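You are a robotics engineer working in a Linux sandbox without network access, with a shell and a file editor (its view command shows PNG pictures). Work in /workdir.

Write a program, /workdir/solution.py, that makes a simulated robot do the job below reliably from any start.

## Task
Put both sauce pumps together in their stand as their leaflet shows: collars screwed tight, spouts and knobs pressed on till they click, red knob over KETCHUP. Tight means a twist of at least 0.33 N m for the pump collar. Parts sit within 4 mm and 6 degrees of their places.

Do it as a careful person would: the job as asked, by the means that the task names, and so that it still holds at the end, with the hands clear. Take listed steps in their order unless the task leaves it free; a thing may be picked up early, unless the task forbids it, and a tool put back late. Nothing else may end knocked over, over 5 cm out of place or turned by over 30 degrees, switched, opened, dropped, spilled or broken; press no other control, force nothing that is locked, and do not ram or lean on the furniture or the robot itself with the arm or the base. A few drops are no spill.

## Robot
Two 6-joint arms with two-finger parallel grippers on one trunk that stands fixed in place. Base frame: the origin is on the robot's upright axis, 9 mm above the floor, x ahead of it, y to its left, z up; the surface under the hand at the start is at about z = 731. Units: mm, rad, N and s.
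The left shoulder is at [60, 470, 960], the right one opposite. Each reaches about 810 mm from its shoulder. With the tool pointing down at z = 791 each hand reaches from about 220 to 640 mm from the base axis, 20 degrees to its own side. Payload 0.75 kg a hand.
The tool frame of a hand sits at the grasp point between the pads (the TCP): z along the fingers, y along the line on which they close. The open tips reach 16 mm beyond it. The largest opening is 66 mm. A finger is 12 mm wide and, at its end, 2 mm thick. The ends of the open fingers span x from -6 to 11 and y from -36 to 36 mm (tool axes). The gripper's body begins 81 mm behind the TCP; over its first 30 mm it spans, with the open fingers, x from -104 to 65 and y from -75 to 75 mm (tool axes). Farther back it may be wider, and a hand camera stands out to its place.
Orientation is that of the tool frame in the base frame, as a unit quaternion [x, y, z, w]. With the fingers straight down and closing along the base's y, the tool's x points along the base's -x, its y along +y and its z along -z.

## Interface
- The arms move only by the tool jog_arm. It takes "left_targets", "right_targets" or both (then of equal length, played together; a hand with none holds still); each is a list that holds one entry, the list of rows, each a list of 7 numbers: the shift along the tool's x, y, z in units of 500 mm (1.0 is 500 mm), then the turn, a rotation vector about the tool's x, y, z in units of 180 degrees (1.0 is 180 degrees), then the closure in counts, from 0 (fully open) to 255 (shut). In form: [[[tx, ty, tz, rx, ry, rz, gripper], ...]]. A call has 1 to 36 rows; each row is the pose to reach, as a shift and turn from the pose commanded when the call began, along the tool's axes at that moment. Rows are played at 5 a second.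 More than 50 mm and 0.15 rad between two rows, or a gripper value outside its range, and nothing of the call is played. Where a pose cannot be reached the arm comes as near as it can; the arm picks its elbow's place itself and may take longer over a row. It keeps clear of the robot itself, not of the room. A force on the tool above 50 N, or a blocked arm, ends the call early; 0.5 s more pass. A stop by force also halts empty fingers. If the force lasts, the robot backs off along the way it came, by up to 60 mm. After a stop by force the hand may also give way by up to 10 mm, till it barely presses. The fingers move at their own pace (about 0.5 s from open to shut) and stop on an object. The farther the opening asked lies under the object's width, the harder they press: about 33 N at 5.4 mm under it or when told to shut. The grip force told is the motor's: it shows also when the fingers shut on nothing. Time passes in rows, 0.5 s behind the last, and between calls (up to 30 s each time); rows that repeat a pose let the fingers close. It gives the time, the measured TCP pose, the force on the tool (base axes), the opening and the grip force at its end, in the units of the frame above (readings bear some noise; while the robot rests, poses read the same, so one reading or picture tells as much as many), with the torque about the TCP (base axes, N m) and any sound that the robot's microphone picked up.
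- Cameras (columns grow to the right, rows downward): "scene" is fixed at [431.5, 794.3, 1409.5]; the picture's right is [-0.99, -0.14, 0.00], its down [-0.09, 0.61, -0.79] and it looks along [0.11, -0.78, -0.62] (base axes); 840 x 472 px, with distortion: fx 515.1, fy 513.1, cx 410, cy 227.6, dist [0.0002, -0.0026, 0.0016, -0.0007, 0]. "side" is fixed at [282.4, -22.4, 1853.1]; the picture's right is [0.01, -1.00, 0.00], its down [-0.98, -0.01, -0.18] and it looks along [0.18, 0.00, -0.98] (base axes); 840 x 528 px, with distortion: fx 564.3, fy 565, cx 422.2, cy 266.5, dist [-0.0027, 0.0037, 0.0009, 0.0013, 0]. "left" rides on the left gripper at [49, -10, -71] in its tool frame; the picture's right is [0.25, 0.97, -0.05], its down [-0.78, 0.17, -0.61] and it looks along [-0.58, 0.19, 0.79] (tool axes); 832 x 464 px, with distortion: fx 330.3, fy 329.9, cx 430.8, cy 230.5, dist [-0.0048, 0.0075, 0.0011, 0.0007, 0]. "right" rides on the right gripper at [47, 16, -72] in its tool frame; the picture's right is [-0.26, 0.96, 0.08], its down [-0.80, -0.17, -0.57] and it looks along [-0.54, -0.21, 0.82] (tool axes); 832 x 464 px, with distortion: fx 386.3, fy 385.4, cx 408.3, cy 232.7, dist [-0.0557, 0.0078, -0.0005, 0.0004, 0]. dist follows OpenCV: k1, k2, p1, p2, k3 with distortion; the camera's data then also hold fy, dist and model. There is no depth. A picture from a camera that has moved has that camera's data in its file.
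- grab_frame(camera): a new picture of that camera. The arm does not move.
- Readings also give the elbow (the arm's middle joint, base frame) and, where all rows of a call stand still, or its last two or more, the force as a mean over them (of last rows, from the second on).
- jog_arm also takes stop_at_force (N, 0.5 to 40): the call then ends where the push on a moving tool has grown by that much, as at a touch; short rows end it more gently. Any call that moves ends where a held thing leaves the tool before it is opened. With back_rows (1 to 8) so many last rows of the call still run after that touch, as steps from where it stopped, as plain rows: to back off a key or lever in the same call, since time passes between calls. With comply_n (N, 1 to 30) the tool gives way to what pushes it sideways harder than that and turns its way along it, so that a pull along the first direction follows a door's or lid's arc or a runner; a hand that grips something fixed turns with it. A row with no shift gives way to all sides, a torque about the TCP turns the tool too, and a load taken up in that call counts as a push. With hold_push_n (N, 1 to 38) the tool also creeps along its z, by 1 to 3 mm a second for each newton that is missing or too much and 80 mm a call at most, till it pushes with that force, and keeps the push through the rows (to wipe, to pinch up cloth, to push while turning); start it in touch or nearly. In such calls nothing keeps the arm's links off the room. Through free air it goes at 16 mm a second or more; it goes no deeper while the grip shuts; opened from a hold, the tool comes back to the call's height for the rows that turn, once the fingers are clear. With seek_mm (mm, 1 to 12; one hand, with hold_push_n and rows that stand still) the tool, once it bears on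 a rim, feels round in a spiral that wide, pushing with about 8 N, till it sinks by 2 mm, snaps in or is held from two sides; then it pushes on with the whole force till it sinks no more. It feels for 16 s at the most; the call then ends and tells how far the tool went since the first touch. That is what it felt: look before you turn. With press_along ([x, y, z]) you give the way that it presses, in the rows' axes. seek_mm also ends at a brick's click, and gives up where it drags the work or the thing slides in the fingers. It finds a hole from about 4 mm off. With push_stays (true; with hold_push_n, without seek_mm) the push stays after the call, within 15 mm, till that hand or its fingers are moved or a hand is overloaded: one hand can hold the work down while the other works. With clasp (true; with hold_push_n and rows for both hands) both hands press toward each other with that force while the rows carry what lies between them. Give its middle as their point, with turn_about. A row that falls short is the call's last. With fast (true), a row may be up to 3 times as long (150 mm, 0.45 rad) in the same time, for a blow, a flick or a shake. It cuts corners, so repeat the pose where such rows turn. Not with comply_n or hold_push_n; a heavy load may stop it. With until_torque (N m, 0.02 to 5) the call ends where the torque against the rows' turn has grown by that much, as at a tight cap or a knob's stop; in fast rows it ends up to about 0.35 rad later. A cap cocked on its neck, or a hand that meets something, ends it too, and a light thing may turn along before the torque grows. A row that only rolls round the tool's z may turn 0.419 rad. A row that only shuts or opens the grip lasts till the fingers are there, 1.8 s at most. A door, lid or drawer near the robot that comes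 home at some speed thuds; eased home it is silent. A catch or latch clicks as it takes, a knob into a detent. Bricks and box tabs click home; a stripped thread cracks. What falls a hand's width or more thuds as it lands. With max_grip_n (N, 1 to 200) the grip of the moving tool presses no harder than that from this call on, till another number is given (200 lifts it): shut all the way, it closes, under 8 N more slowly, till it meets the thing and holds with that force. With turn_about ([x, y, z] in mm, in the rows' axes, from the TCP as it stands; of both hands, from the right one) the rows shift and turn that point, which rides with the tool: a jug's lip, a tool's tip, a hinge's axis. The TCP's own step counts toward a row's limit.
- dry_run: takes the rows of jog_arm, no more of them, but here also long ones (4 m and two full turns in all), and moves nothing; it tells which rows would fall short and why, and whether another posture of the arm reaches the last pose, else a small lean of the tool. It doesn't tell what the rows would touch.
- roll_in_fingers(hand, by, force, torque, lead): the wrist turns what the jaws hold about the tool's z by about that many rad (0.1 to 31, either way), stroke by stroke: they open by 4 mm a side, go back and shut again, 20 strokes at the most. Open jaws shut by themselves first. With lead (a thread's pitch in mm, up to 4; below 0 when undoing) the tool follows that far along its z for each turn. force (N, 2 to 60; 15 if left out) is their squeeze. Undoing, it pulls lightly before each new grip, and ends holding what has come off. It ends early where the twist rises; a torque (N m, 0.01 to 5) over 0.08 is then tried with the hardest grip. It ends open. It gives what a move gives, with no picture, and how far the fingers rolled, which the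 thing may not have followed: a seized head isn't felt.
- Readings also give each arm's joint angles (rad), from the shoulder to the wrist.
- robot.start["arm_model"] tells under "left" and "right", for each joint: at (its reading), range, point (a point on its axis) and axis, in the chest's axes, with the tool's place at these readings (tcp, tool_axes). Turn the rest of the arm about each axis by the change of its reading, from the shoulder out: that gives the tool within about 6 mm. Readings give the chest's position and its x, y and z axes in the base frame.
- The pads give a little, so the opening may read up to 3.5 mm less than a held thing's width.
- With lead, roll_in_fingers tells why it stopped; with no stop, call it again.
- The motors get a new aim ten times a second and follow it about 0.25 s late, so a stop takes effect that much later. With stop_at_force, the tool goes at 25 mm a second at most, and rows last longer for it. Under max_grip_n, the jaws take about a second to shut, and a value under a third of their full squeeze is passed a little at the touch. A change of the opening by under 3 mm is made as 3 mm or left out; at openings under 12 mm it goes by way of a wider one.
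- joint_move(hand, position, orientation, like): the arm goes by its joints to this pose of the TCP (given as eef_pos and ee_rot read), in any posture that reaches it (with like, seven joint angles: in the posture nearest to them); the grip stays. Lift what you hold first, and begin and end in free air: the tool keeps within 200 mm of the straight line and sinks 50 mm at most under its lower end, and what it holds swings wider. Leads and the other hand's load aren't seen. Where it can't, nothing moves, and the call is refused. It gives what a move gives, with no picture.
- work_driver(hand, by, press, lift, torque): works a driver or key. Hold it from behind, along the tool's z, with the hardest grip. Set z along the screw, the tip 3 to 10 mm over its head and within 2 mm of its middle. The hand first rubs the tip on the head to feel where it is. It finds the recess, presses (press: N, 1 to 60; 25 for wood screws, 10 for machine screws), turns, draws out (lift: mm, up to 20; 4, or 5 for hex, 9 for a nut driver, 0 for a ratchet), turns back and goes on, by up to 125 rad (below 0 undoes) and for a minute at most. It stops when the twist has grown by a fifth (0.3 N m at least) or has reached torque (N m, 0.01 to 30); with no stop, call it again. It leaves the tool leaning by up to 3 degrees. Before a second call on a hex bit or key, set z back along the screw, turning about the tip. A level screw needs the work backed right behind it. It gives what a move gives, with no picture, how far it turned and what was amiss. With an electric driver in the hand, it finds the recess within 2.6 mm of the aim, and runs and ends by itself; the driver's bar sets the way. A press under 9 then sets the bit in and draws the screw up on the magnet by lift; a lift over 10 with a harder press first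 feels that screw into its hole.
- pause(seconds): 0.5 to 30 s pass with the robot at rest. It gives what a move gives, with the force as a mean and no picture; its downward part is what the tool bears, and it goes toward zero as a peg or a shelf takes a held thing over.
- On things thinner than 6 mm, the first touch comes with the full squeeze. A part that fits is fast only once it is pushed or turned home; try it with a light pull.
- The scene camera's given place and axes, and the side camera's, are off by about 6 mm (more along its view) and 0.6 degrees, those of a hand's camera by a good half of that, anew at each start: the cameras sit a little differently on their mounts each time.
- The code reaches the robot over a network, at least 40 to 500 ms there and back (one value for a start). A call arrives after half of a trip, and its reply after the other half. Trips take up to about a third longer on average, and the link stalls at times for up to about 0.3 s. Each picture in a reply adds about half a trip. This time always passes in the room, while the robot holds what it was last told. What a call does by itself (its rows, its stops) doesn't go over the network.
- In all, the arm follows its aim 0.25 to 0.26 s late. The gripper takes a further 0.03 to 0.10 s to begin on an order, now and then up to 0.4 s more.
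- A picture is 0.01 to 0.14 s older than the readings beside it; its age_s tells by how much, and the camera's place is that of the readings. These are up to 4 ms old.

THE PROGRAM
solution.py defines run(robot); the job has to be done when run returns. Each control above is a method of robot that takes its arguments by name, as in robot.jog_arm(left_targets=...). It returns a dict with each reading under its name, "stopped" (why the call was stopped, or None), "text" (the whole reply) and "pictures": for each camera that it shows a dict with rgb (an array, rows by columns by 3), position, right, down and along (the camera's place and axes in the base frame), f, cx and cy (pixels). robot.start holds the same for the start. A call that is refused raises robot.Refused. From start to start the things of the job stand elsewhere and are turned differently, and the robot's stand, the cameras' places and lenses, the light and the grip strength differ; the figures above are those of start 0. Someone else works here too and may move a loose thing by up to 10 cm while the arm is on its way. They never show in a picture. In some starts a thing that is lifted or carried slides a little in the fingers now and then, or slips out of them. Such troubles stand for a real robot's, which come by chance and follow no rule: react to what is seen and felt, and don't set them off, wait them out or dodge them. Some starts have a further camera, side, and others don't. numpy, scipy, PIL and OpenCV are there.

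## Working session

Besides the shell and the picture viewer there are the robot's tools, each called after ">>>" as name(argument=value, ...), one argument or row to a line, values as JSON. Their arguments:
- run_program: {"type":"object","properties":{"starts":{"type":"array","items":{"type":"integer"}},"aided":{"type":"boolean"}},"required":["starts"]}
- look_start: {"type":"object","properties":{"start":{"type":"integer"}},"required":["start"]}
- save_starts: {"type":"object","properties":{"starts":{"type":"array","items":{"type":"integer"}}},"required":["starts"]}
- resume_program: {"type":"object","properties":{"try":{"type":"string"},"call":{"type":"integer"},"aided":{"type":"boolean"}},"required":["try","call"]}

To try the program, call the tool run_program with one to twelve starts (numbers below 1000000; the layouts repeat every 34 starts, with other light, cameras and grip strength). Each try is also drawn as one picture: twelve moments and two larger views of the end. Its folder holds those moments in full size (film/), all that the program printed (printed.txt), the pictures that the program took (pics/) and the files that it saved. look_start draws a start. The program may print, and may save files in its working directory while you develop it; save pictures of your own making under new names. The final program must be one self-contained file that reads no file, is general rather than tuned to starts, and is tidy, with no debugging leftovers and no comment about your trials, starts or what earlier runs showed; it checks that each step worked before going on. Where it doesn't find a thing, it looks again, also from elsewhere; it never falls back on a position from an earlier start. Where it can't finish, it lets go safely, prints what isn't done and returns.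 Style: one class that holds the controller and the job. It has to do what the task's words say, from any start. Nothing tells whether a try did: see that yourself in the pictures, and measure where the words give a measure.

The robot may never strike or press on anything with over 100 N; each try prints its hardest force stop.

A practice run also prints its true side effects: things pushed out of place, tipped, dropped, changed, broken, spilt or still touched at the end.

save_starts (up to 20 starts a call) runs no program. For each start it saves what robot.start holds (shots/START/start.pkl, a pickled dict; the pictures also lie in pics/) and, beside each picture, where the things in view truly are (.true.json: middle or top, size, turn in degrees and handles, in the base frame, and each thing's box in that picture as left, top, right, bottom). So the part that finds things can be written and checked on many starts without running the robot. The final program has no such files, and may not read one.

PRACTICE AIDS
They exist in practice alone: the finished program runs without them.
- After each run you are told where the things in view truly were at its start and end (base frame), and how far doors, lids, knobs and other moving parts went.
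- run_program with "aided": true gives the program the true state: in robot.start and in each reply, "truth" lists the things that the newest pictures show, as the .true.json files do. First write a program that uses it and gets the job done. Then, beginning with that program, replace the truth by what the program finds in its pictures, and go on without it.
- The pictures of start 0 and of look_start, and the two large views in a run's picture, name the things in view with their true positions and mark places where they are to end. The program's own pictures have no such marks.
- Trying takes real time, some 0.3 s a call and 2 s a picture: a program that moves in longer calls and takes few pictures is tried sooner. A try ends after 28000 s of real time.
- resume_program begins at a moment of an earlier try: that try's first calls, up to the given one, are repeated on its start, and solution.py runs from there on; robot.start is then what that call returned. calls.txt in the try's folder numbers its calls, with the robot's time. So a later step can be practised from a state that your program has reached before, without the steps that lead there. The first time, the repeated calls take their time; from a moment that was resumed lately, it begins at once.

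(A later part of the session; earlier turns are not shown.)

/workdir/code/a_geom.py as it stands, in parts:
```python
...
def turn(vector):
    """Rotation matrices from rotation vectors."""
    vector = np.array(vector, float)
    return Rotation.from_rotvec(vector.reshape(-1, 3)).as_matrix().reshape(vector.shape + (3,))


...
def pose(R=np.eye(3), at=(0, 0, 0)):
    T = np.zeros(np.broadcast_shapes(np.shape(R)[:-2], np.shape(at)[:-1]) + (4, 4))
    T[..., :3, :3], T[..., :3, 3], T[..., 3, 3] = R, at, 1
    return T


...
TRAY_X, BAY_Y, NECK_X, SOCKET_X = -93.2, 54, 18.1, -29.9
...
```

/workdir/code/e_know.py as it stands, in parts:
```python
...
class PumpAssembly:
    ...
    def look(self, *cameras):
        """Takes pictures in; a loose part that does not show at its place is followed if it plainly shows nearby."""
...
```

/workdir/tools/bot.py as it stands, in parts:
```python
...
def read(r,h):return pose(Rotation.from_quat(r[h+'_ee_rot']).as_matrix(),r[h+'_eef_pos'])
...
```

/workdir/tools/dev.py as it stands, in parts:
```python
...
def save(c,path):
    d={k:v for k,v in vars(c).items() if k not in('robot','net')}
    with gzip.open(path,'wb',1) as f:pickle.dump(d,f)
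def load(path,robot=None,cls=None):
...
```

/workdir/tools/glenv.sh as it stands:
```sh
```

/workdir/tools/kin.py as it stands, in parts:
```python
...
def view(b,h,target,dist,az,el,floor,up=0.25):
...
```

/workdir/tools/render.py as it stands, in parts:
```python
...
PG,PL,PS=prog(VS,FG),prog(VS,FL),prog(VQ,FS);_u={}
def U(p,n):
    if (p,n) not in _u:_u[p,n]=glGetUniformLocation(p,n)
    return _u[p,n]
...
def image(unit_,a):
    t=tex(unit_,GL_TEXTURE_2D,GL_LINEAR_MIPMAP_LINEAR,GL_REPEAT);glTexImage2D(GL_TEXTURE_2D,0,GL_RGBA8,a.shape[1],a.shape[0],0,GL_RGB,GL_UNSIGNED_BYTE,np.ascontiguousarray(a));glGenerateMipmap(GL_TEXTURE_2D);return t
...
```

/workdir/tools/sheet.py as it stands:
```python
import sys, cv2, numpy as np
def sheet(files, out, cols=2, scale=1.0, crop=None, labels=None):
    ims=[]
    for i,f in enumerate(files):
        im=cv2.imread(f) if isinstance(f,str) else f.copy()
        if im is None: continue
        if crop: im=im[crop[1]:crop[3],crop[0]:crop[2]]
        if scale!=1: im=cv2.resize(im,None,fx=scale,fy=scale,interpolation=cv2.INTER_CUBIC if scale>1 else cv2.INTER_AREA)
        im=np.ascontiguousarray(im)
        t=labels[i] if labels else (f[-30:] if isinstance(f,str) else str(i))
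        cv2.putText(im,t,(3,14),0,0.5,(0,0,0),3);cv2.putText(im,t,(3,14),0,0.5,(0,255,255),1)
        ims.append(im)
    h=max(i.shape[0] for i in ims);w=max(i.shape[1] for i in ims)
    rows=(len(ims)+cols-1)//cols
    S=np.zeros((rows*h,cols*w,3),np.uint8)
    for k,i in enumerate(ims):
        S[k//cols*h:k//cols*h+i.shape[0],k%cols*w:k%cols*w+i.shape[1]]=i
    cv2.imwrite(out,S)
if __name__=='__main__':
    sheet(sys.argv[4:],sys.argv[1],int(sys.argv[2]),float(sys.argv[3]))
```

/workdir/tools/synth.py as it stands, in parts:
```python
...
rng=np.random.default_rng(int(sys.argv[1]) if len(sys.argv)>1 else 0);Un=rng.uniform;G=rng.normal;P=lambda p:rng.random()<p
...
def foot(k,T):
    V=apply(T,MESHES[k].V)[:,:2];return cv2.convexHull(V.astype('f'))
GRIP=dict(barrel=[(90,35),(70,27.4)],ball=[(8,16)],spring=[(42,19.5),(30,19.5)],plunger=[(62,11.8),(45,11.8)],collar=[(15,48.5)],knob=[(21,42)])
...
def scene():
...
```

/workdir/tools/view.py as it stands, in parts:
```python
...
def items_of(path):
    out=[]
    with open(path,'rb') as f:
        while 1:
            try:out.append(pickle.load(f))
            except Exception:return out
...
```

```bash
cd /workdir && . tools/env.sh && python tools/clean.py 017_20 017_4 019_4 019_20 019_3 019_7 2>&1 | tail; ls runs | tr '\n' ' '; ls data/real/*.idx | wc -l; cat tools/synth.py; python - <<'EOF'
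import numpy as np,cv2
from sheet import sheet
r=np.random.default_rng(1)
a=np.load('data/syn_21_3.npy',mmap_mode='r');b=np.load('data/syn_12_3.npy',mmap_mode='r')
ims=[np.ascontiguousarray(x[i][...,2::-1]) for x in(a,b) for i in r.integers(0,1000,16)]
sheet(ims,'v/a.png',8,.85)
EOF
```

```text
017_20 75 of 87 doubts {'collar': 13, 'spout': 4, 'pan': 15, 'grate': 14, 'lid': 2}
Traceback (most recent call last):
  File "/workdir/tools/clean.py", line 25, in <module>
    d=view.folder(run);K=view.items_of(d+'/looks.pkl');first=next((k for k in K if sum(f[0] in KINDS for f in k['frames'])>10),None)
  File "/workdir/tools/view.py", line 13, in folder
    def folder(r):return r if '/' in r else glob.glob(f'/workdir/runs/{r}')[0] if glob.glob(f'/workdir/runs/{r}') else sorted(glob.glob(f'/workdir/runs/{r.replace("_","_start")}' if '_' in r else f'/workdir/runs/{r}_*')+glob.glob(f'/workdir/runs/{r.replace("_","_start")}_*'))[0]
                                                                                                                       ~~~~~~~~~~~~~~~~~~~~~~~~~~~~~~~~~~~~~~~~~~~~~~~~~~~~~~~~~~~~~~~~~~~~~~~~~~~~~~~~~~~~~~~~~~~~~~~~~~~~~~~~~~~~~~~~~~~~~~~~~~~~~~~~~~~~~~~~~~~~~~~~~~~~~~~~~~~~~^^^
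IndexError: list index out of range
002_start1 004_start0 005_start0 005_start1 005_start2 005_start3 005_start4 005_start5 006_start3 006_start6 007_start6 008_start6 009_start6 010_start10 010_start17 010_start23 011_start6 012_start6 013_start1 013_start3 013_start6 015_start1 015_start3 015_start4 015_start6 016_start18 016_start20 016_start29 016_start4 017_start20 018_start20 018_start3 018_start4 018_start7 019_start20 019_start3 019_start4 019_start7 65
import sys,time,pickle;sys.path.insert(0,'/workdir/tools')
from render import *
cv2.setNumThreads(1)
rng=np.random.default_rng(int(sys.argv[1]) if len(sys.argv)>1 else 0);Un=rng.uniform;G=rng.normal;P=lambda p:rng.random()<p
def lighting(look):
    az=Un(0,6.28,5);el=np.r_[Un(.6,1.35,2),Un(.25,1,3)];look.ld=np.c_[np.cos(az)*np.cos(el),np.sin(az)*np.cos(el),np.sin(el),Un(.04,.13,5)**2]
    k=Un(.3,1,5)*[1.5,1.3,1,1,1];a=Un(.25,.5);look.lc=(k/(k@np.sin(el))*(1-a))[:,None]*np.exp(G(0,.03,(5,3)));look.amb=a*np.array([1,.97,.88])*np.exp(G(0,.03,3))
    look.envk=a*Un(2.2,4);look.envrot=.5+(G(0,.05) if P(.5) else Un(0,1));look.bgk=Un(.5,1.2);look.env=rng.integers(3);look.seed=Un(0,1,3);look.cloud=Un(.05,.7);look.gloss=Un(.04,.085)
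def materials():
    m=np.ones((16,4));j=lambda s,t=.03:np.exp(G(0,s)+G(0,t,3))
    m[TABLE]=*(np.array([.56,.56,.56])*j(.12) if P(.93) else Un(.15,.6)*j(0,.3)),Un(.4,.7);m[MAT]=*(np.array([.033,.17,.088])*j(.2,.13)),Un(.4,.6);m[ROBOT]=*(.03*j(.3)),Un(.38,.6);m[PLAT]=*(.05*j(.3)),.5
    s=np.array([.72,.71,.67])*j(.08,.015);m[STEEL]=*s,Un(.25,.42);m[CHROME]=*s,Un(.2,.38);m[BLACK]=*(.02*j(.3,.05)),Un(.35,.55);m[WHITE]=*(np.array([.8,.79,.72])*j(.06,.02)),Un(.3,.55)
    m[KNOB]=*(np.array([.62,.025,.02])*j(.12,.15)),Un(.3,.5);m[YELLOW]=*(np.array([.8,.5,.02])*j(.08,.08)),Un(.3,.5);m[LABK]=*j(.1,.07),.55;m[LABM]=*j(.1,.07),.55;m[LEAF1]=m[LEAF2]=*(1.05*j(.1,.02)),.7;m[CARD]=*(np.array([.62,.6,.54])*j(.1)),.7
    return m
HOME=dict(pan=(-135,230),grate=(-135,-230),jar=(75,180),lid=(75,305),barrel=(-19.7,175.2),ball=(-81.8,325.4),spring=(-19.7,305.3),plunger=(-19.7,240.3),collar=(-75,180),knob=(-75,250),spout=(-11.6,375.5))
PZ={};import os;SMALL=os.environ.get('SMALL')
def seat(k,s):
    if k in('pan','grate'):return pose(about(Z,G(0,.008)),(TRAY_X+G(0,.8),G(0,1.5),6.1 if k=='pan' else 9.2))
    z=dict(jar=6.1,lid=92.1,barrel=31.7,ball=37,spring=Un(45,62),plunger=PZ[s],collar=103.8+(Un(0,9) if P(.4) else 0),knob=PZ[s]+Un(50,60),spout=100.3+(Un(0,6) if P(.2) else 0))[k]
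    return pose(about(Z,G(0,.015)),(dict(jar=0,lid=0,spout=SOCKET_X).get(k,NECK_X),s*BAY_Y,z))
def rest(k,xy,odd=True):
    R=np.eye(3)
    if k=='spout':R=about(X,rng.choice([-1,1])*(np.pi/2+Un(-.05,.25)))@about(Z,G(0,.12))
    elif odd and P(.2 if k not in('jar','lid','pan','grate') else .05):R=about(Y,np.pi if P(.3) or k in('lid','pan','grate') else np.pi/2-(.44 if k=='knob' else -.07 if k=='plunger' else 0))
    elif odd and P(.12):R=about(Y,G(0,.2))
    T=pose(about(Z,G(0,.25) if k in('pan','grate') and P(.8) else Un(0,6.28))@R);T[:2,3]=xy-apply(T,MESHES[k].middle)[:2];T[2,3]=-apply(T,MESHES[k].V)[:,2].min()-8.2*(xy[0]<-195 or abs(xy[1])>425);return T
def foot(k,T):
    V=apply(T,MESHES[k].V)[:,:2];return cv2.convexHull(V.astype('f'))
GRIP=dict(barrel=[(90,35),(70,27.4)],ball=[(8,16)],spring=[(42,19.5),(30,19.5)],plunger=[(62,11.8),(45,11.8)],collar=[(15,48.5)],knob=[(21,42)])
def grasp(k,T,side):
    """tool pose and width"""
    hd=-side*Un(-.3,1.4);tl=Un(0,1.2);a=np.array([np.sin(tl)*np.cos(hd),np.sin(tl)*np.sin(hd),-np.cos(tl)]);R=T[:3,:3]
    if k in GRIP or k=='lid':
        if k=='lid':c,w=((NECK_X,0,18),37.5) if P(.8) else ((SOCKET_X,0,16),20.8)
        else:z,w=GRIP[k][rng.integers(len(GRIP[k]))];c=(0,0,z)
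        y=np.cross(R[:,2] if k!='ball' else Z,a+.01*X)
    else:
        sg=rng.choice([-1,1]);o=dict(pan=[((0,G(0,30),9),53,X),((sg*25,G(0,30),10),3,X)],grate=[((0,G(0,30),13),43,X),((0,13*rng.integers(-2,3),14),7,Y)],jar=[((sg*49,G(0,15),80),2.4,X),((G(0,15),sg*44,80),2.4,Y)],
            spout=[((0,0,25),17,Y),((-Un(10,45),0,52),9.3,Y),((-Un(15,45),0,52),9.3,Z),((0,0,25),17,X),((0,0,25),17,about(Z,Un(0,6))@X)])[k];c,w,y=o[rng.integers(len(o))];y=R@y
    y=unit(y);a=unit(a-y*(a@y));x=np.cross(y,a)
    if (x@[np.cos(hd),np.sin(hd),1]>0)!=P(.15):x,y=-x,-y
    return pose(np.c_[x,y,a],apply(T,c)-a*Un(2,13)-x*G(3,2)),w
def mount(side):
    al=unit(np.array([-.59,side*.13,.79])+G(0,.05,3));r=unit(np.cross(np.cross(al,Y+side*G(.2,.08)*X),al));return pose(np.c_[r,np.cross(al,r),al],np.array([50,-side*14,-71])+G(0,[4,4,2.5]))
def aim(eye,at,roll=0):
    a=unit(at-eye);r=unit(np.cross(a,Z+1e-3*X));return pose(np.c_[r,np.cross(a,r),a]@about(Z,roll),eye)
def arm(T,w,M,side,base,k):
    sh=base+[0,470*side,0];wr=apply(T,(0,0,-200*k));q,ok=joints(sh,T);up,fo,_,_=links(sh,q);fo=shifted(fo,wr-apply(fo,300*X));S=scaled(T,k)
    return [('finger',S@F,0) for F in finger_poses(w)]+[('palm',S,0),('cam',S@M,0),('forearm',fo,0),('upper arm',up,0)]
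ORDER=[('pan',1),('grate',-1)]+[(k,s) for k in 'jar lid barrel ball spring plunger collar knob spout'.split() for s in(1,-1)]
def scene():
    PZ[1]=Un(88,114) if P(.3) else G(90.5,1);PZ[-1]=PZ[1]+G(0,2);k_=Un(1,1.08);base=np.array([-Un(500,590),G(0,50),Un(200,230)]);lx=Un(158,178);I=np.eye(4);fl=rng.choice([-1,1])
    items=[(n,I,0) for n in FIXED]+[('table',pose(about(Z,G(0,.04)),(G(10,20),G(0,40),0)),0),('platform',pose(about(Z,G(0,.04)),base+[140,0,-130]),0),('leaf1',pose(about(Y,.52),(lx,Un(5,35),-7)),0),('leaf2',pose(about(Y,.52),(lx,-Un(5,35),-7)),0),('foot',pose(at=(lx,0,0)),0)]
    order=[(k,s if k in('pan','grate') else s*fl) for k,s in ORDER];stage=0 if P(.12) else rng.integers(0,21);parts=[]
    if SMALL and P(.75):stage=rng.choice([10,11,12,13,16,17,18,18,18,19,19,19,20])
    used=[foot('stand',I)];held=[foot(f'holder{n}',I) for n in range(10)];off={s:np.r_[G(0,1,2),0] for s in(1,-1)};ky=rng.choice([-1,1])
    for n,(k,s) in enumerate(order):
        if n<stage:T=shifted(seat(k,s),off[s]*(n>1))
        else:
            h=np.array(HOME[k])*[1,1 if n<2 else s]
            if k in('barrel','ball','spring','plunger','spout') and P(.25):T=pose(about(Z,Un(0,6.28)),(*h,3.5*(k=='ball')))
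            else:
                for t in range(60):
                    xy=h+G(0,12+t,2) if P(.5) or k in('jar','lid') and P(.7) else np.array([Un(-260,60),Un(-440,440)]);T=rest(k,xy);f=foot(k,T)
                    if f[:,0,0].max()<155 and all(cv2.intersectConvexConvex(f,u)[0]<1 for u in used+held):break
            used.append(foot(k,T))
        parts.append([k,T,int(k=='knob' and s==(-1 if n<stage else ky))])
    extra=[]
    for k in rng.choice(['spout','spout','spring','spring','plunger','plunger','ball','knob','grate'],16)[:16*bool(SMALL)]:
        for t in range(20):
            xy=np.array([Un(-290,-170),Un(-480,480)] if P(.5) else [Un(-200,120),rng.choice([-1,1])*Un(400,560)])
            for _ in range(8):
                T=rest(k,xy)
                if abs(T[2,2])<.5 or k in('ball','grate'):break
            f=foot(k,T)
            if all(cv2.intersectConvexConvex(f,u)[0]<1 for u in used+held):
                used.append(f);same=[p for p in parts[stage:stage+1] if p[0]==k]
                if same and P(.6):same[0][1]=T
                else:extra.append([k,T,int(k=='knob' and P(.5))])
                break
    parts+=extra
    n=min(stage,19) if P(.8) else rng.integers(min(stage,19),20);k,s=order[n];side=s if P(.8) else -s;T=parts[n][1];mode=rng.choice(['pick','lift','place','done'],p=[.33,.17,.4,.1])
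    if n>stage:mode='pick'
    if mode in('place','done') and stage<20:T=shifted(seat(k,s),off[s])
    if mode=='place':
        up=dict(jar=80,barrel=85,ball=90,spring=75,plunger=20,collar=Un(0,75),knob=15,spout=14).get(k,5);T=nudged(T,np.r_[G(0,.05,3),G(0,4,2),up+abs(G(0,18))] if P(.75) else np.r_[G(0,.01,3),0,0,Un(0,up)])
    if mode=='lift':T=nudged(T,np.r_[G(0,.1 if P(.6) else .8,3),G(0,10,2),Un(50,160)] if P(.75) else np.zeros(6))
    parts[n][1]=T
    for t in range(12):
        H,w=grasp(k,T,side)
        if apply(H,MESHES['palm'].V)[:,2].min()>5:break
    w/=k_;focus=apply(T,MESHES[k].middle)
    if mode in('pick','done'):w=66 if P(.6) else min(66,w+Un(8,30));u=Un(0,1)**1.3;H=nudged(H@pose(at=-Z*u*150),G(0,1,6)*np.r_[[.15]*3,[30]*3]*u+[0,0,0,0,0,u*40])
    M=mount(side);hand=arm(H,w,M,side,base,k_);C=scaled(scaled(H,k_)@M,1/k_);cams=[('own',C@pose(turn(G(0,.06,3)),np.r_[G(0,4,2),Un(0,4)]*(j>0)),Un(295,435)) for j in range(3)]
    M2=mount(-side);az=side*Un(.1,1.9);el=Un(.05,1.3);d=Un(130,330);at=focus if mode!='place' else T[:3,3];eye=at-d*np.array([np.cos(az)*np.cos(el),np.sin(az)*np.cos(el),-np.sin(el)]);eye[2]=max(eye[2],Un(110,170))
    C2=aim(eye,at,np.pi+G(0,.6))@pose(turn([Un(-.1,.45),G(0,.15),0]));hand+=arm(C2@inverse(pose(M2[:3,:3],M2[:3,3]*k_)),66,M2,-side,base,k_);cams+=[('other',C2@pose(turn(G(0,.1,3)),np.r_[G(0,4,2),Un(0,4)]),Un(295,435)) for j in range(2)]
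    near=[apply(t,MESHES[kk].middle) for kk,t,_ in parts];near=[p for p in near if norm(p-focus)<170]
    if extra:near=[apply(t,MESHES[kk].middle) for kk,t,_ in extra]
    for _ in range(5 if extra else 2):
        at=near[rng.integers(len(near))];az=G(0,.9);el=Un(.35,1.5);cams.append(('free',aim(at-Un(130,480)*np.array([np.cos(az)*np.cos(el),np.sin(az)*np.cos(el),-np.sin(el)]),at,G(0,.5))@pose(turn([G(0,.2),G(0,.35),0])),Un(295,435)))
    far=[]
    if P(.4):far=[('far',aim(np.array([-150,Un(700,900)*(1 if P(.8) else -1),660])+G(0,[120,50,60]),np.array([-60,0,0.])+G(0,50,3),G(0,.05)),Un(470,600)),('far',aim(np.array([-300,0,1100])+G(0,[90,80,80]),np.array([-100,0,0.])+G(0,20,3),G(0,.05)),Un(500,640))]
    if far:far.append(far[rng.integers(2)])
    return items+[tuple(p) for p in parts]+hand,parts,focus,T,cams,far
def tone(a):
    a=np.maximum(a,0)*np.float32(np.exp(G(.3,.25))*np.clip(.2/(a[::8,::8].mean()+.01),.5,2.5)**Un(0,.6));p=np.float32(Un(2,4));a=a/(1+a**p)**(1/p);return (a**np.float32(1/2.2)*255+.5).astype('u1')
def upright(C,jit=0):return int(np.round((np.arctan2(C[2,0],-C[2,1])+jit)/(np.pi/2)))%4
def crops(size=256):
    items,parts,focus,T,cams,far=scene();look=Record(mats=materials());out=[];mid=np.array([apply(t,MESHES[k].middle) for k,t,_ in parts])
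    for group,centre,cell in((cams,focus,2.6),(far,np.array([-60.,0,0]),6.)):
        if group:voxels(items,look.mats,centre,cell)
        for j,(kind,C,f) in enumerate(group):
            c=apply(inverse(C),np.r_[[focus,T[:3,3]],mid]);u=c[:,:2]/c[:,2:]*f;ok=np.flatnonzero((c[:,2]>20)&(np.abs(u)<[430,250]).all(1))
            if kind!='far' and j in(0,3) and j//3 in ok:at=u[j//3]+G(0,35,2)
            elif len(ok) and P(.78):w=1/c[ok,2];at=u[rng.choice(ok,p=w/w.sum())]+G(0,55,2)
            else:at=Un(-1,1,2)*[400,220]
            at=np.clip(at,[-416+size/2-20,-232+size/2-30],[416-size/2+20,232-size/2+30]);cx,cy=size/2-at;lab=labels(items,C,f,cx,cy)
            top=np.bincount(lab.ravel()).max()/lab.size
            if top>.97 or top>.8 and P(.7) or (lab==L.robot).mean()>Un(.5,.95):continue
            lighting(look);k=upright(C,G(0,.12));out.append((np.rot90(tone(colour(items,look,C,f,cx,cy)),k),np.rot90(lab,k)))
    return out
if __name__=='__main__':
    setup(256,256)
    if len(sys.argv)<3:
        from sheet import sheet
        crops();t=time.time();o=[]
        while len(o)<42:o+=crops()
        print((time.time()-t)/len(o));sheet([a[...,::-1] for a,b in o[:42]],'v/a.png',7)
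    else:
        for b in range(int(sys.argv[2])):
            o=[]
            while len(o)<1000:o+=crops()
            np.save(f'/workdir/data/tmp{sys.argv[1]}.npy',np.array([np.dstack(x) for x in o[:1000]]));import os;os.rename(f'/workdir/data/tmp{sys.argv[1]}.npy',f'/workdir/data/syn_{sys.argv[1]}_{b}.npy')
```

View /workdir/v/a.png

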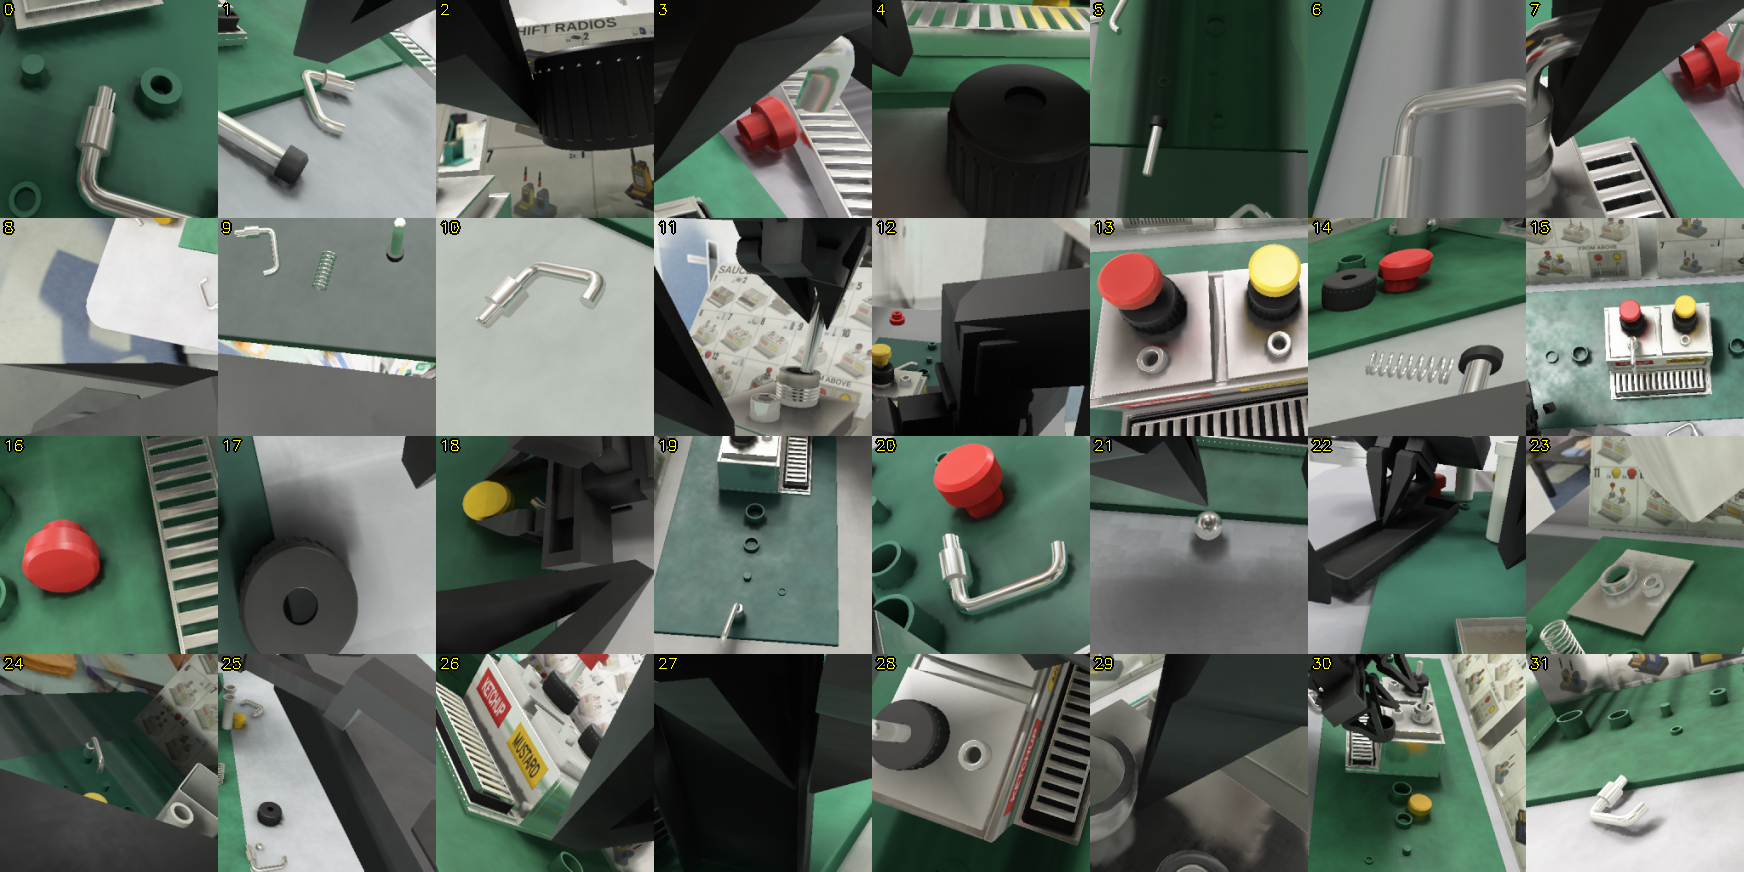

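```bash
cd /workdir && . tools/env.sh && (python tools/clean.py 019_4 019_20 019_3 019_7 018_4 018_7 2>&1 | tail) ; grep -n "bgk\|def colour\|def setup\|pano" tools/render.py | cut -c1-330; sed -n '/^def colour/,/^def [a-bd-z]/p' tools/render.py | cut -c1-400; grep -n "6.1\|8.2\|92.1" src/a_geom.py | head -5
```

```text
019_4 129 of 141 doubts {'spout': 18, 'knob': 1}
019_20 130 of 154 doubts {'barrel': 4, 'plunger': 4, 'lid': 2}
019_3 49 of 77 doubts {'spring': 4}
019_7 72 of 101 doubts {'jar': 17, 'grate': 1}
98:uniform sampler2D ga,gb,gc,env;uniform sampler3D vox;uniform vec3 eye,v0,vs,amb,gnd,matc;uniform float gloss,cell,envk,envrot,bgk;uniform mat3 ray;uniform vec4 ld[5];uniform vec3 lc[5];out vec4 o;
102:void main(){ivec2 u=ivec2(gl_FragCoord.xy);vec4 A=texelFetch(ga,u,0);vec3 c=E(normalize(ray*vec3(gl_FragCoord.xy,1)),0)*bgk;
135:pr=np.load('/workdir/data/pano_raw.npy');ENV=[]
162:def setup(w,h,ss=1.5):
167:def colour(items,look,C,f,cx,cy):
173:    for n in('gloss','envk','envrot','bgk'):glUniform1f(U(PS,n),getattr(look,n))
def colour(items,look,C,f,cx,cy):
    w,h,ss=FB['w'],FB['h'],FB['ss'];W,H=int(w*ss),int(h*ss);glBindFramebuffer(GL_FRAMEBUFFER,FB['g']);glViewport(0,0,W,H);glUseProgram(PG)
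    glUniform4fv(U(PG,'mats'),16,look.mats.astype('f'));glUniform3f(U(PG,'seed'),*look.seed);glUniform1f(U(PG,'cloud'),look.cloud);glUniform1i(U(PG,'atlas'),5);glUniform1i(U(PG,'noise'),6);draw(PG,GV,items,C,f,cx,cy,w,h)
    glBindFramebuffer(GL_FRAMEBUFFER,FB['s']);glDisable(GL_DEPTH_TEST);glUseProgram(PS);glActiveTexture(GL_TEXTURE3);glBindTexture(GL_TEXTURE_2D,ENV[look.env])
    for k,n in enumerate(('ga','gb','gc','env','vox')):glUniform1i(U(PS,n),k)
    for n,v in(('eye',C[:3,3]),('amb',look.amb),('gnd',look.mats[TABLE,:3]*.45+look.mats[MAT,:3]*.3),('matc',look.mats[MAT,:3]+.02)):glUniform3f(U(PS,n),*v)
    for n in('gloss','envk','envrot','bgk'):glUniform1f(U(PS,n),getattr(look,n))
    glUniformMatrix3fv(U(PS,'ray'),1,True,(C[:3,:3]@np.array([[1/ss/f,0,-(cx+.5)/f],[0,1/ss/f,-(cy+.5)/f],[0,0,1]])).astype('f'));glUniform4fv(U(PS,'ld'),5,look.ld.astype('f'));glUniform3fv(U(PS,'lc'),5,look.lc.astype('f'))
    glDrawArrays(GL_TRIANGLES,0,3);a=np.empty((H,W,4),'f');glReadPixels(0,0,W,H,GL_RGBA,GL_FLOAT,a)
    return cv2.resize(np.minimum(np.nan_to_num(a,copy=False),3),(w,h),interpolation=cv2.INTER_AREA)[...,:3]
156:              lathe([(0, 8.1), (0, 11.5), (-2.9, 11.5), (-2.9, 8.2), (None, 8.2)], [L.wall] * 2 + [L.tray] * 2,
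161:                 ring(52.3, y - 47.2, y + 47.2, 8.2), ring(0, y, y, 8.2)]
175:    window = [(1.8, -1.4), (1.9, -1.4), (10.1, -43.6), (14.5, -48.2), (18.3, -52.3), (18.9, -53.2), (18.8, -54.7),
191:    "mat": [lathe([(0, -8.2), (0, -1.5), (-1.5, 0), (None, 0)], L.mat, (-19.9, 0), (159.9, 410.2), 4)],
202:            lathe([(18, 8.1), (18, 12.8), (18.9, 13.8), (18.9, 22.5), (18.2, 24.6), (14.3, 24.6), (14.3, 8.2),
```

```bash
cd /workdir && . tools/env.sh && sed -n '102,104p;118,142p' tools/render.py | cut -c1-260; grep -n "o=vec4" tools/render.py | cut -c1-200; grep -n "^FIXED\|^def finger_poses" -A1 tools/render.py src/a_geom.py | cut -c1-200; python tools/label.py n3 runs/019_start4 runs/019_start7 & python tools/label.py n3 runs/019_start20 runs/019_start3 runs/017_start20; wait
```

```text
void main(){ivec2 u=ivec2(gl_FragCoord.xy);vec4 A=texelFetch(ga,u,0);vec3 c=E(normalize(ray*vec3(gl_FragCoord.xy,1)),0)*bgk;
 for(int once=0;once<int(A.w);once++){vec4 B=texelFetch(gb,u,0),C=texelFetch(gc,u,0);vec3 P=A.xyz,n=B.xyz,v=normalize(eye-P);float nv=dot(n,v);if(nv<.02){n=normalize(n+v*(.02-nv));nv=.02;}
 float al=B.w*B.w;vec3 t=normalize(cross(n,vec3(.02,.03,1))+vec3(1e-4,0,0)),b=cross(n,t),p=P+n*cell*1.3,irr=vec3(0);float open=0;
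    return _u[p,n]
def tex(unit_,target,mip,wrap):
    t=glGenTextures(1);glActiveTexture(GL_TEXTURE0+unit_);glBindTexture(target,t);glTexParameteri(target,GL_TEXTURE_MIN_FILTER,mip);glTexParameteri(target,GL_TEXTURE_MAG_FILTER,GL_LINEAR if mip!=GL_NEAREST else mip)
    for w in(GL_TEXTURE_WRAP_S,GL_TEXTURE_WRAP_T,GL_TEXTURE_WRAP_R):glTexParameteri(target,w,wrap)
    return t
def image(unit_,a):
    t=tex(unit_,GL_TEXTURE_2D,GL_LINEAR_MIPMAP_LINEAR,GL_REPEAT);glTexImage2D(GL_TEXTURE_2D,0,GL_RGBA8,a.shape[1],a.shape[0],0,GL_RGB,GL_UNSIGNED_BYTE,np.ascontiguousarray(a));glGenerateMipmap(GL_TEXTURE_2D);return t
def fbo(units,w,h,fmt):
    f=glGenFramebuffers(1);glBindFramebuffer(GL_FRAMEBUFFER,f)
    for k,u in enumerate(units):t=tex(u,GL_TEXTURE_2D,GL_NEAREST,GL_REPEAT);glTexImage2D(GL_TEXTURE_2D,0,fmt,w,h,0,GL_RGBA,GL_FLOAT,None);glFramebufferTexture2D(GL_FRAMEBUFFER,GL_COLOR_ATTACHMENT0+k,GL_TEXTURE_2D,t,0)
    r=glGenRenderbuffers(1);glBindRenderbuffer(GL_RENDERBUFFER,r);glRenderbufferStorage(GL_RENDERBUFFER,GL_DEPTH_COMPONENT32F,w,h);glFramebufferRenderbuffer(GL_FRAMEBUFFER,GL_DEPTH_ATTACHMENT,GL_RENDERBUFFER,r)
    glDrawBuffers(len(units),[GL_COLOR_ATTACHMENT0+k for k in range(len(units))]);return f
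lf=np.load('/workdir/data/leaf_raw.npy');at=np.zeros((1024,2048,3),'u1');lf[1][845:870,310:600]=lf[1][845:870,700:990];lf[0][825:870,620:820]=lf[0][835:845,590:600].mean((0,1))
at[:737,:1024]=cv2.resize(lf[0][195:868,180:1115],(1024,737));at[:737,1024:]=cv2.resize(lf[1][212:868,128:1056],(1024,737));at[737:760]=at[736];at[760:,:1024]=(185,35,30);at[760:,1024:]=(228,180,30)
cv2.putText(at,'KETCHUP',(125,960),0,5.6,(240,240,235),24,cv2.LINE_AA);cv2.putText(at,'MUSTARD',(1130,960),0,5.6,(45,35,20),24,cv2.LINE_AA);image(5,at)
tex(6,GL_TEXTURE_3D,GL_LINEAR,GL_REPEAT);glTexImage3D(GL_TEXTURE_3D,0,GL_RGBA8,32,32,32,0,GL_RGBA,GL_UNSIGNED_BYTE,_r.integers(0,256,(32,32,32,4),'u1'))
tex(4,GL_TEXTURE_3D,GL_LINEAR_MIPMAP_NEAREST,GL_CLAMP_TO_EDGE);VD=(160,160,112)
pr=np.load('/workdir/data/pano_raw.npy');ENV=[]
for k in range(3):
    l,r=pr[2*k].astype('f'),pr[2*k+1].astype('f');l*=150/l[300:560,1250:1900].mean((0,1));r*=140/r[400:520,1000:1250].mean((0,1));p=np.concatenate([r[:,:1100],l[:,1100:]],1)
    p[545:,820:1320]=p[545:,1320:1820][:,::-1];p[780:]=p[780:536:-1];p=p.clip(0,255).astype('u1');m=cv2.dilate((p.max(2)<3).astype('u1'),np.ones((5,5)));p=np.where(m[...,None],np.roll(p,600,1),p)
    ENV.append(image(3,(p*[1,.985,.94]).astype('u1')))
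FB={}
def voxels(items,mats,centre,cell):
    v0=np.r_[centre[:2]-80*cell,-4*cell];v=np.zeros(VD[::-1],'u4');pack=lambda c:(np.clip(c,0,1)*255).astype('u4')@np.array([1,256,65536],'u4')+np.uint32(255<<24)
94:in vec3 P,Nn,Q;flat in int mt;out vec4 o;void main(){o=vec4(float(mt)/255.);}'''
113: o=vec4(c,1);}'''
src/a_geom.py:228:FIXED = ["mat", "stand"] + [f"holder{number}" for number in range(len(HOLDERS))]
src/a_geom.py-229-
--
src/a_geom.py:326:def finger_poses(width):
src/a_geom.py-327-    one = pose(at=Y * width / 2)
019_start4 129 of 129; 019_start20 130 of 130; 019_start3 49 of 49; 019_start7 72 of 72; 017_start20 75 of 75; 
```

```bash
cd /workdir && . tools/env.sh && python - <<'EOF'
import numpy as np,cv2,glob
r=np.random.default_rng(0);fs=[f for f in glob.glob('data/real/01*.npy')]+glob.glob('data/real/*scene.npy');r.shuffle(fs);P=[]
for f in fs:
    a=np.load(f);m=((a[...,3]==0)|(a[...,3]==254)).astype('u1');g=cv2.cvtColor(np.ascontiguousarray(a[...,:3]),cv2.COLOR_RGB2GRAY)
    for s in(200,130):
        ok=cv2.erode(m,np.ones((s+4,s+4),'u1'),borderValue=0)>0
        if not ok.any():continue
        t=cv2.blur(np.abs(cv2.Laplacian(cv2.GaussianBlur(g,(0,0),1.5),cv2.CV_32F)).clip(0,6),(s,s))*(1+cv2.blur(np.ptp(a[...,:3],axis=2).astype('f'),(s,s))/25)*(1.3-cv2.blur((g>150).astype('f'),(s,s)))*ok
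        y,x=np.unravel_index(t.argmax(),t.shape)
        if t.max()>1.9:P.append(a[y-s//2:y+s//2,x-s//2:x+s//2,:3].copy());break
print(len(P));B=np.zeros((2048+400,2048+400,3),'u1');cells=[(y,x) for y in range(0,2200,110) for x in range(0,2200,110)];r.shuffle(cells)
for i,(y,x) in enumerate(cells):
    p=P[i%len(P)];y+=r.integers(20);x+=r.integers(20);B[y:y+len(p),x:x+len(p)]=p[:,::r.choice([1,-1])]
B=B[100:2148,100:2148];np.save('data/rooms.npy',B)
s=open('tools/render.py').read()
s=s.replace('uniform sampler2D ga,gb,gc,env;','uniform sampler2D ga,gb,gc,env,rooms;uniform vec3 flat_;').replace('vec3(gl_FragCoord.xy,1)),0)*bgk;','vec3(gl_FragCoord.xy,1)),0)*bgk;if(flat_.z>0)c=pow(textureLod(rooms,flat_.xy+gl_FragCoord.xy*flat_.z,0).rgb,vec3(2.2))*bgk;')
s=s.replace('FB={}\n',"image(7,np.load('/workdir/data/rooms.npy'))\nFB={}\n",1).replace("    for n in('gloss','envk'","    glUniform1i(U(PS,'rooms'),7);glUniform3f(U(PS,'flat_'),*getattr(look,'flat',(0,0,0)))\n    for n in('gloss','envk'")
open('tools/render.py','w').write(s)
s=open('tools/synth.py').read()
s=s.replace("look.gloss=Un(.04,.085)","look.gloss=Un(.04,.085);look.flat=(Un(0,1),Un(0,1),P(.75)*Un(.55,1.1)/2048/1.5)")
s=s.replace("SMALL=os.environ.get('SMALL')","SMALL=os.environ.get('SMALL');PLACE=os.environ.get('PLACE')").replace("s*BAY_Y,z))","s*BAY_Y,z+2.1))@pose(turn(np.r_[G(0,.07,2)*(k=='plunger' and LEAN[0]),0]))").replace("6.1 if k=='pan' else 9.2","8.2 if k=='pan' else 11.5").replace("PZ={};","PZ={};LEAN=[0];")
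s=s.replace("    used=[foot(","    if PLACE:stage=rng.choice([2,3,4,5,6,7,8,9,10,10,11,11,12,13,14,15,16,17,18,18,18,19,19,19,20])\n    LEAN[0]=stage<15\n    used=[foot(")
s=s.replace("p=[.33,.17,.4,.1])","p=[.15,.1,.55,.2] if PLACE else [.33,.17,.4,.1])").replace("n=min(stage,19) if P(.8)","n=min(stage,19) if P(.8) or PLACE")
s=s.replace("    if k in GRIP or k=='lid':\n        if k=='lid'","    if k in GRIP or k=='lid' or k=='spout' and PLACE and P(.8):\n        if k=='spout':c,w=(0,0,26),17\n        elif k=='lid'")
s=s.replace("el=Un(.05,1.3);d=Un(130,330)","el=Un(.1,.75) if PLACE else Un(.05,1.3);d=Un(140,270) if PLACE else Un(130,330)").replace("for j in range(2)]\n","for j in range(3 if PLACE else 2)]\n").replace("range(5 if extra else 2)","range(5 if extra else 1 if PLACE else 2)").replace("j in(0,3) and j//3 in ok:at=u[j//3]","j in((0,1,3,4) if PLACE else (0,3)) and j//3 in ok:at=u[j//3]").replace("up+abs(G(0,18))]","up+abs(G(0,12))]")
s=s.replace("w=66 if P(.6) else min(66,w+Un(8,30));u=Un(0,1)**1.3","w=66 if P(.1 if PLACE else .6) else min(66,w+Un(8,25));u=Un(0,1)**1.3*(.4 if PLACE else 1)")
open('tools/synth.py','w').write(s)
EOF
PLACE=1 python tools/synth.py 5
```

```text
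984
0.1110812176105588
```

View /workdir/v/a.png

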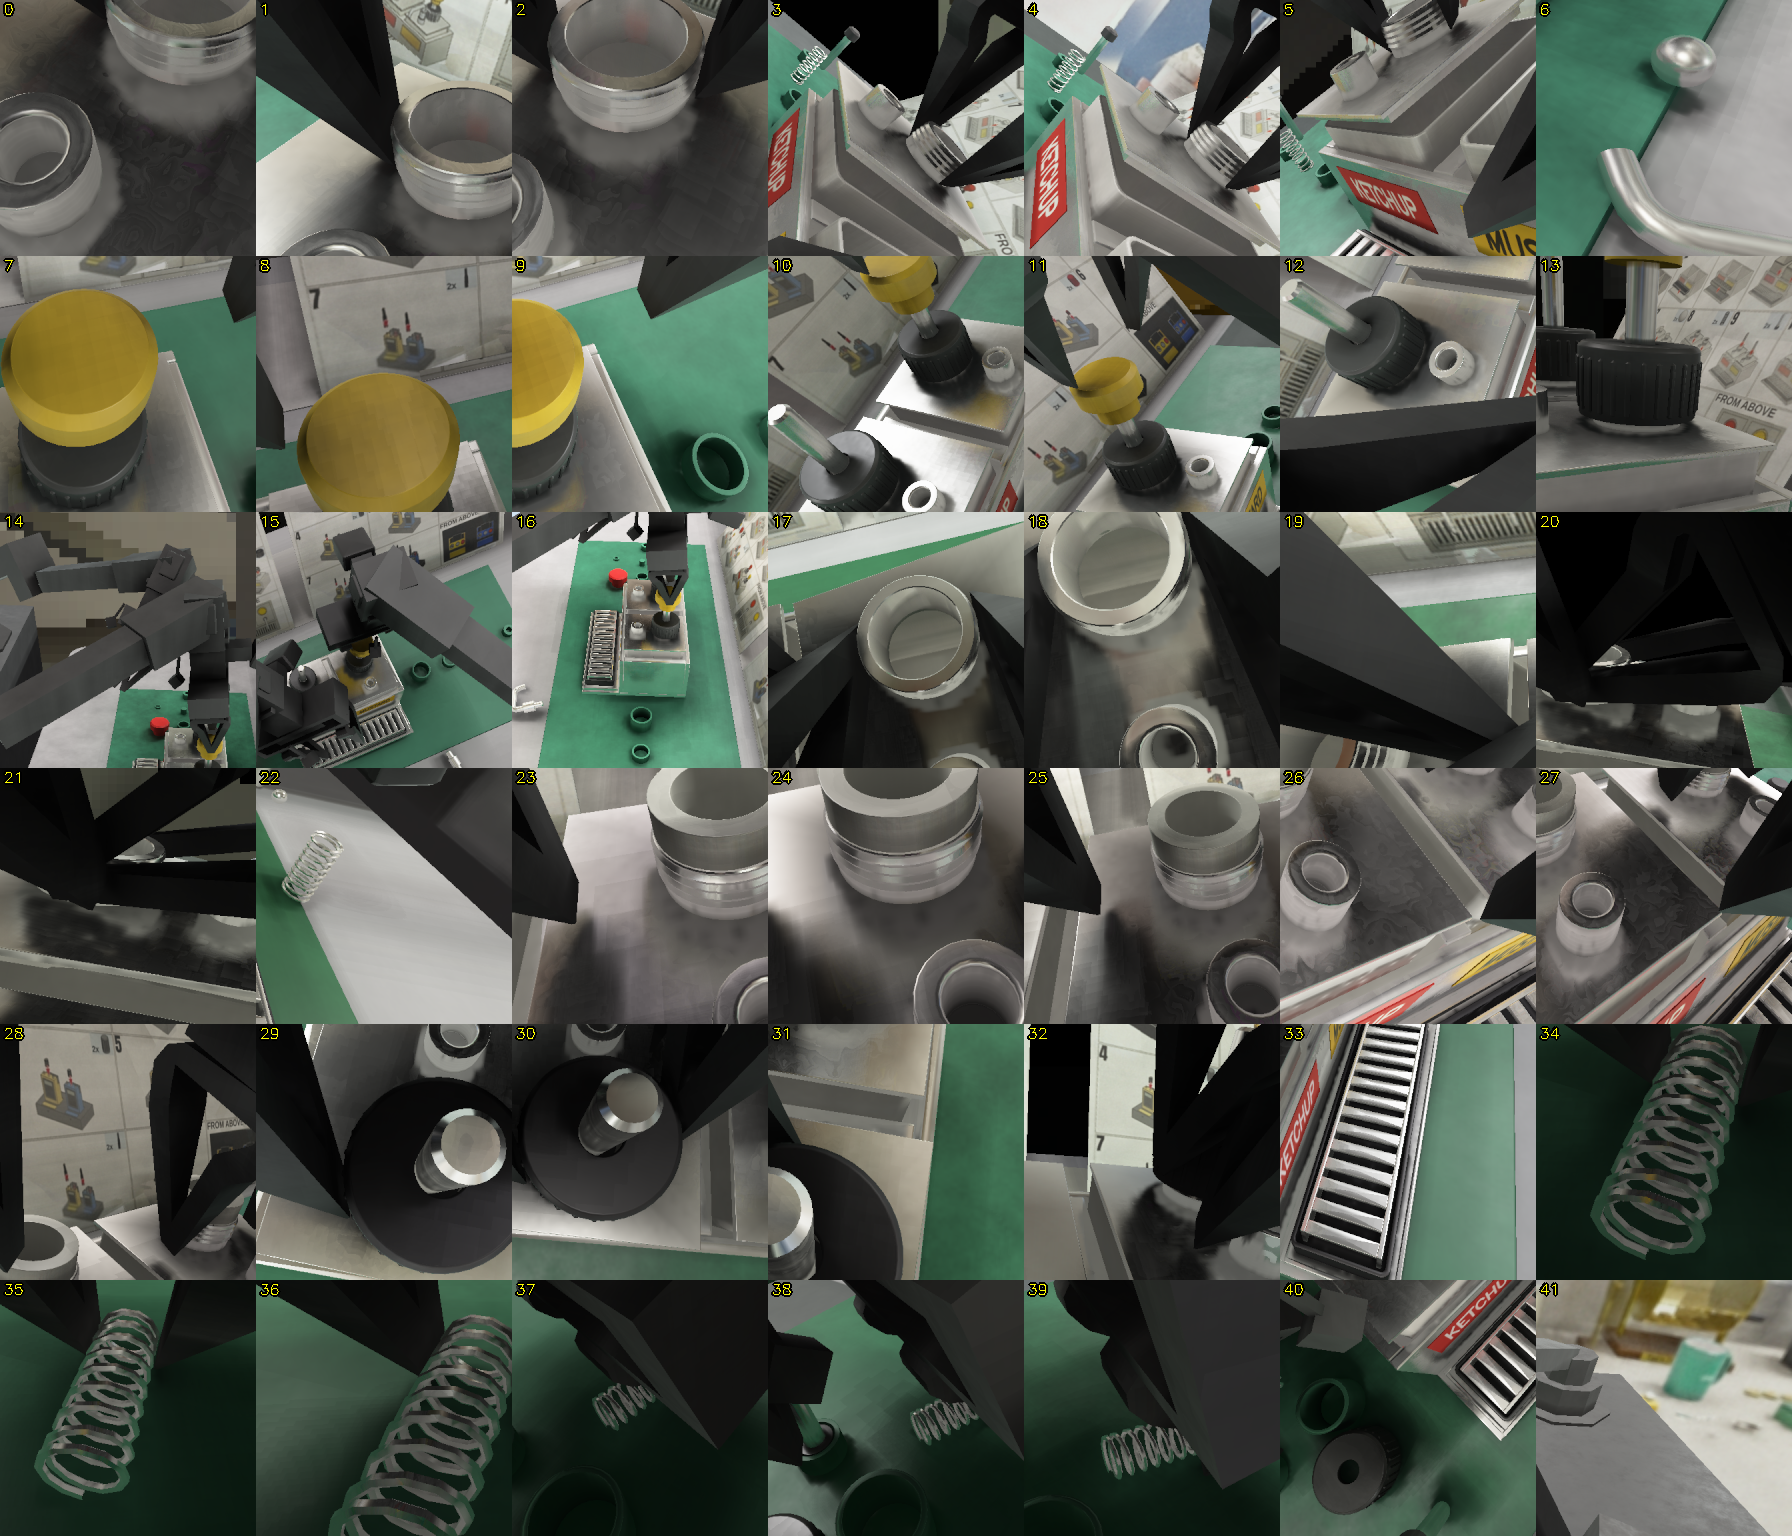

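```bash
cd /workdir && . tools/env.sh && grep -n "fbo(\[" tools/render.py | cut -c1-200; sed -i "s/image(7,np.load/image(10,np.load/;s/'rooms'),7)/'rooms'),10)/" tools/render.py && sed -i "s/sheet(\[a\[...,::-1\] for a,b in o\[:42\]\],'v\/a.png',7)/sheet([a[...,::-1] for a,b in sorted(o,key=lambda x:-(x[1]==0).mean()*((x[1]>12).mean()>.03))[:12]],'v\/a.png',6,.8)/;s/while len(o)<42/while len(o)<90/" tools/synth.py && PLACE=1 python tools/synth.py 6
```

```text
0.11850435578304788
```

View /workdir/v/a.png

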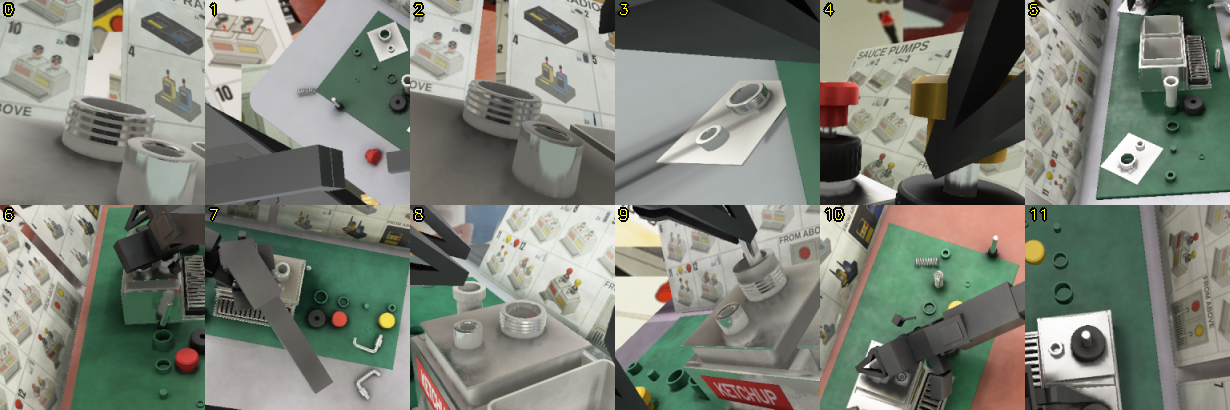

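```bash
cd /workdir && . tools/env.sh && sed -i "s/    LEAN\[0\]=stage<15/    LEAN[0]=stage<15\n    if PLACE and P(.35):items=items[:-3]/" tools/synth.py && rm -f /dev/shm/n*.bin && bgrun /tmp/train11.log python tools/train.py n4 24000 .0025 .5 data/n3.npy && PLACE=1 bgrun /tmp/train12.log bash -c "python tools/synth.py 31 14; python tools/train.py n4 24000 .0025 .5"; python - <<'EOF'
import view,numpy as np,glob,re,collections
for d in sorted(glob.glob('runs/01[5679]_*')):
    C=view.items_of(d+'/calls.pkl');cross=0;last={};T=collections.Counter();t0=0
    for n,name,k,r in C:
        if 'left_joint angles' not in r:continue
        for h in('left','right'):
            q=r[h+'_joint angles'][5];cross+=q*last.get(h,1)<0;last[h]=q
        if name=='joint_move':T['jm %.1f'%(r['time']-t0)]+=1
        t0=r['time']
        for l in r['text'].split('\n'):
            if not l.startswith(('left_','right_','time','chest','truth')) and 'joints allow' not in l:T[re.sub(r'[-\d.]+','#',l)[:110]]+=1
    print(d,cross,dict(T))
EOF
```

```text
runs/015_start1 0 {'jm 3.3': 1, 'jm 1.1': 1}
runs/015_start3 0 {'jm 3.2': 1, 'jm 0.7': 1}
runs/015_start4 0 {'jm 4.3': 1, 'jm 1.3': 4, 'stops so far: #, the hardest at # N': 102, 'stopped in row # (right hand): the force on the tool passed its limit at # N (the readings are from after the ': 8, 'jm 1.2': 4, 'jm 1.4': 1}
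runs/015_start6 0 {'jm 3.8': 1, 'jm 0.9': 1, 'stopped in row # (left hand): the held thing left the tool; the commanded pose is now the measured one': 1}
runs/016_start18 0 {'jm 2.6': 1, 'jm 1.0': 1, 'stopped in row # (left hand): the held thing left the tool; the commanded pose is now the measured one': 1, 'jm 0.9': 1}
runs/016_start20 4 {'jm 3.8': 1, 'jm 0.9': 1, 'stopped in row # (right hand): the torque grew by the amount asked; the commanded pose is now the measured one': 1}
runs/016_start29 6 {'jm 4.0': 1, 'jm 1.0': 1, 'heard: thud': 2}
runs/016_start4 2 {'jm 4.3': 1, 'jm 1.3': 2, 'heard: thud': 1, 'stops so far: #, the hardest at # N': 62, 'stopped in row # (right hand): the force on the tool passed its limit at # N (the readings are from after the ': 3, 'jm 1.4': 1, 'jm 1.2': 1}
runs/017_start20 6 {'heard: snap': 1}
runs/019_start20 12 {'jm 4.7': 1, 'jm 1.6': 1, 'heard: snap': 2}
runs/019_start3 3 {'jm 3.6': 1, 'jm 1.4': 1, "left hand out of reach, approached as far as the arm can: row # (row #: the arm can't take that pose from this": 1, 'left hand out of reach, approached as far as the arm can: row # (row #: joint # at its end (# is at the should': 1}
runs/019_start4 2 {'jm 6.8': 1, 'jm 2.4': 1, 'heard: snap': 2}
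runs/019_start7 6 {'jm 6.7': 1, 'jm 2.1': 1}
```

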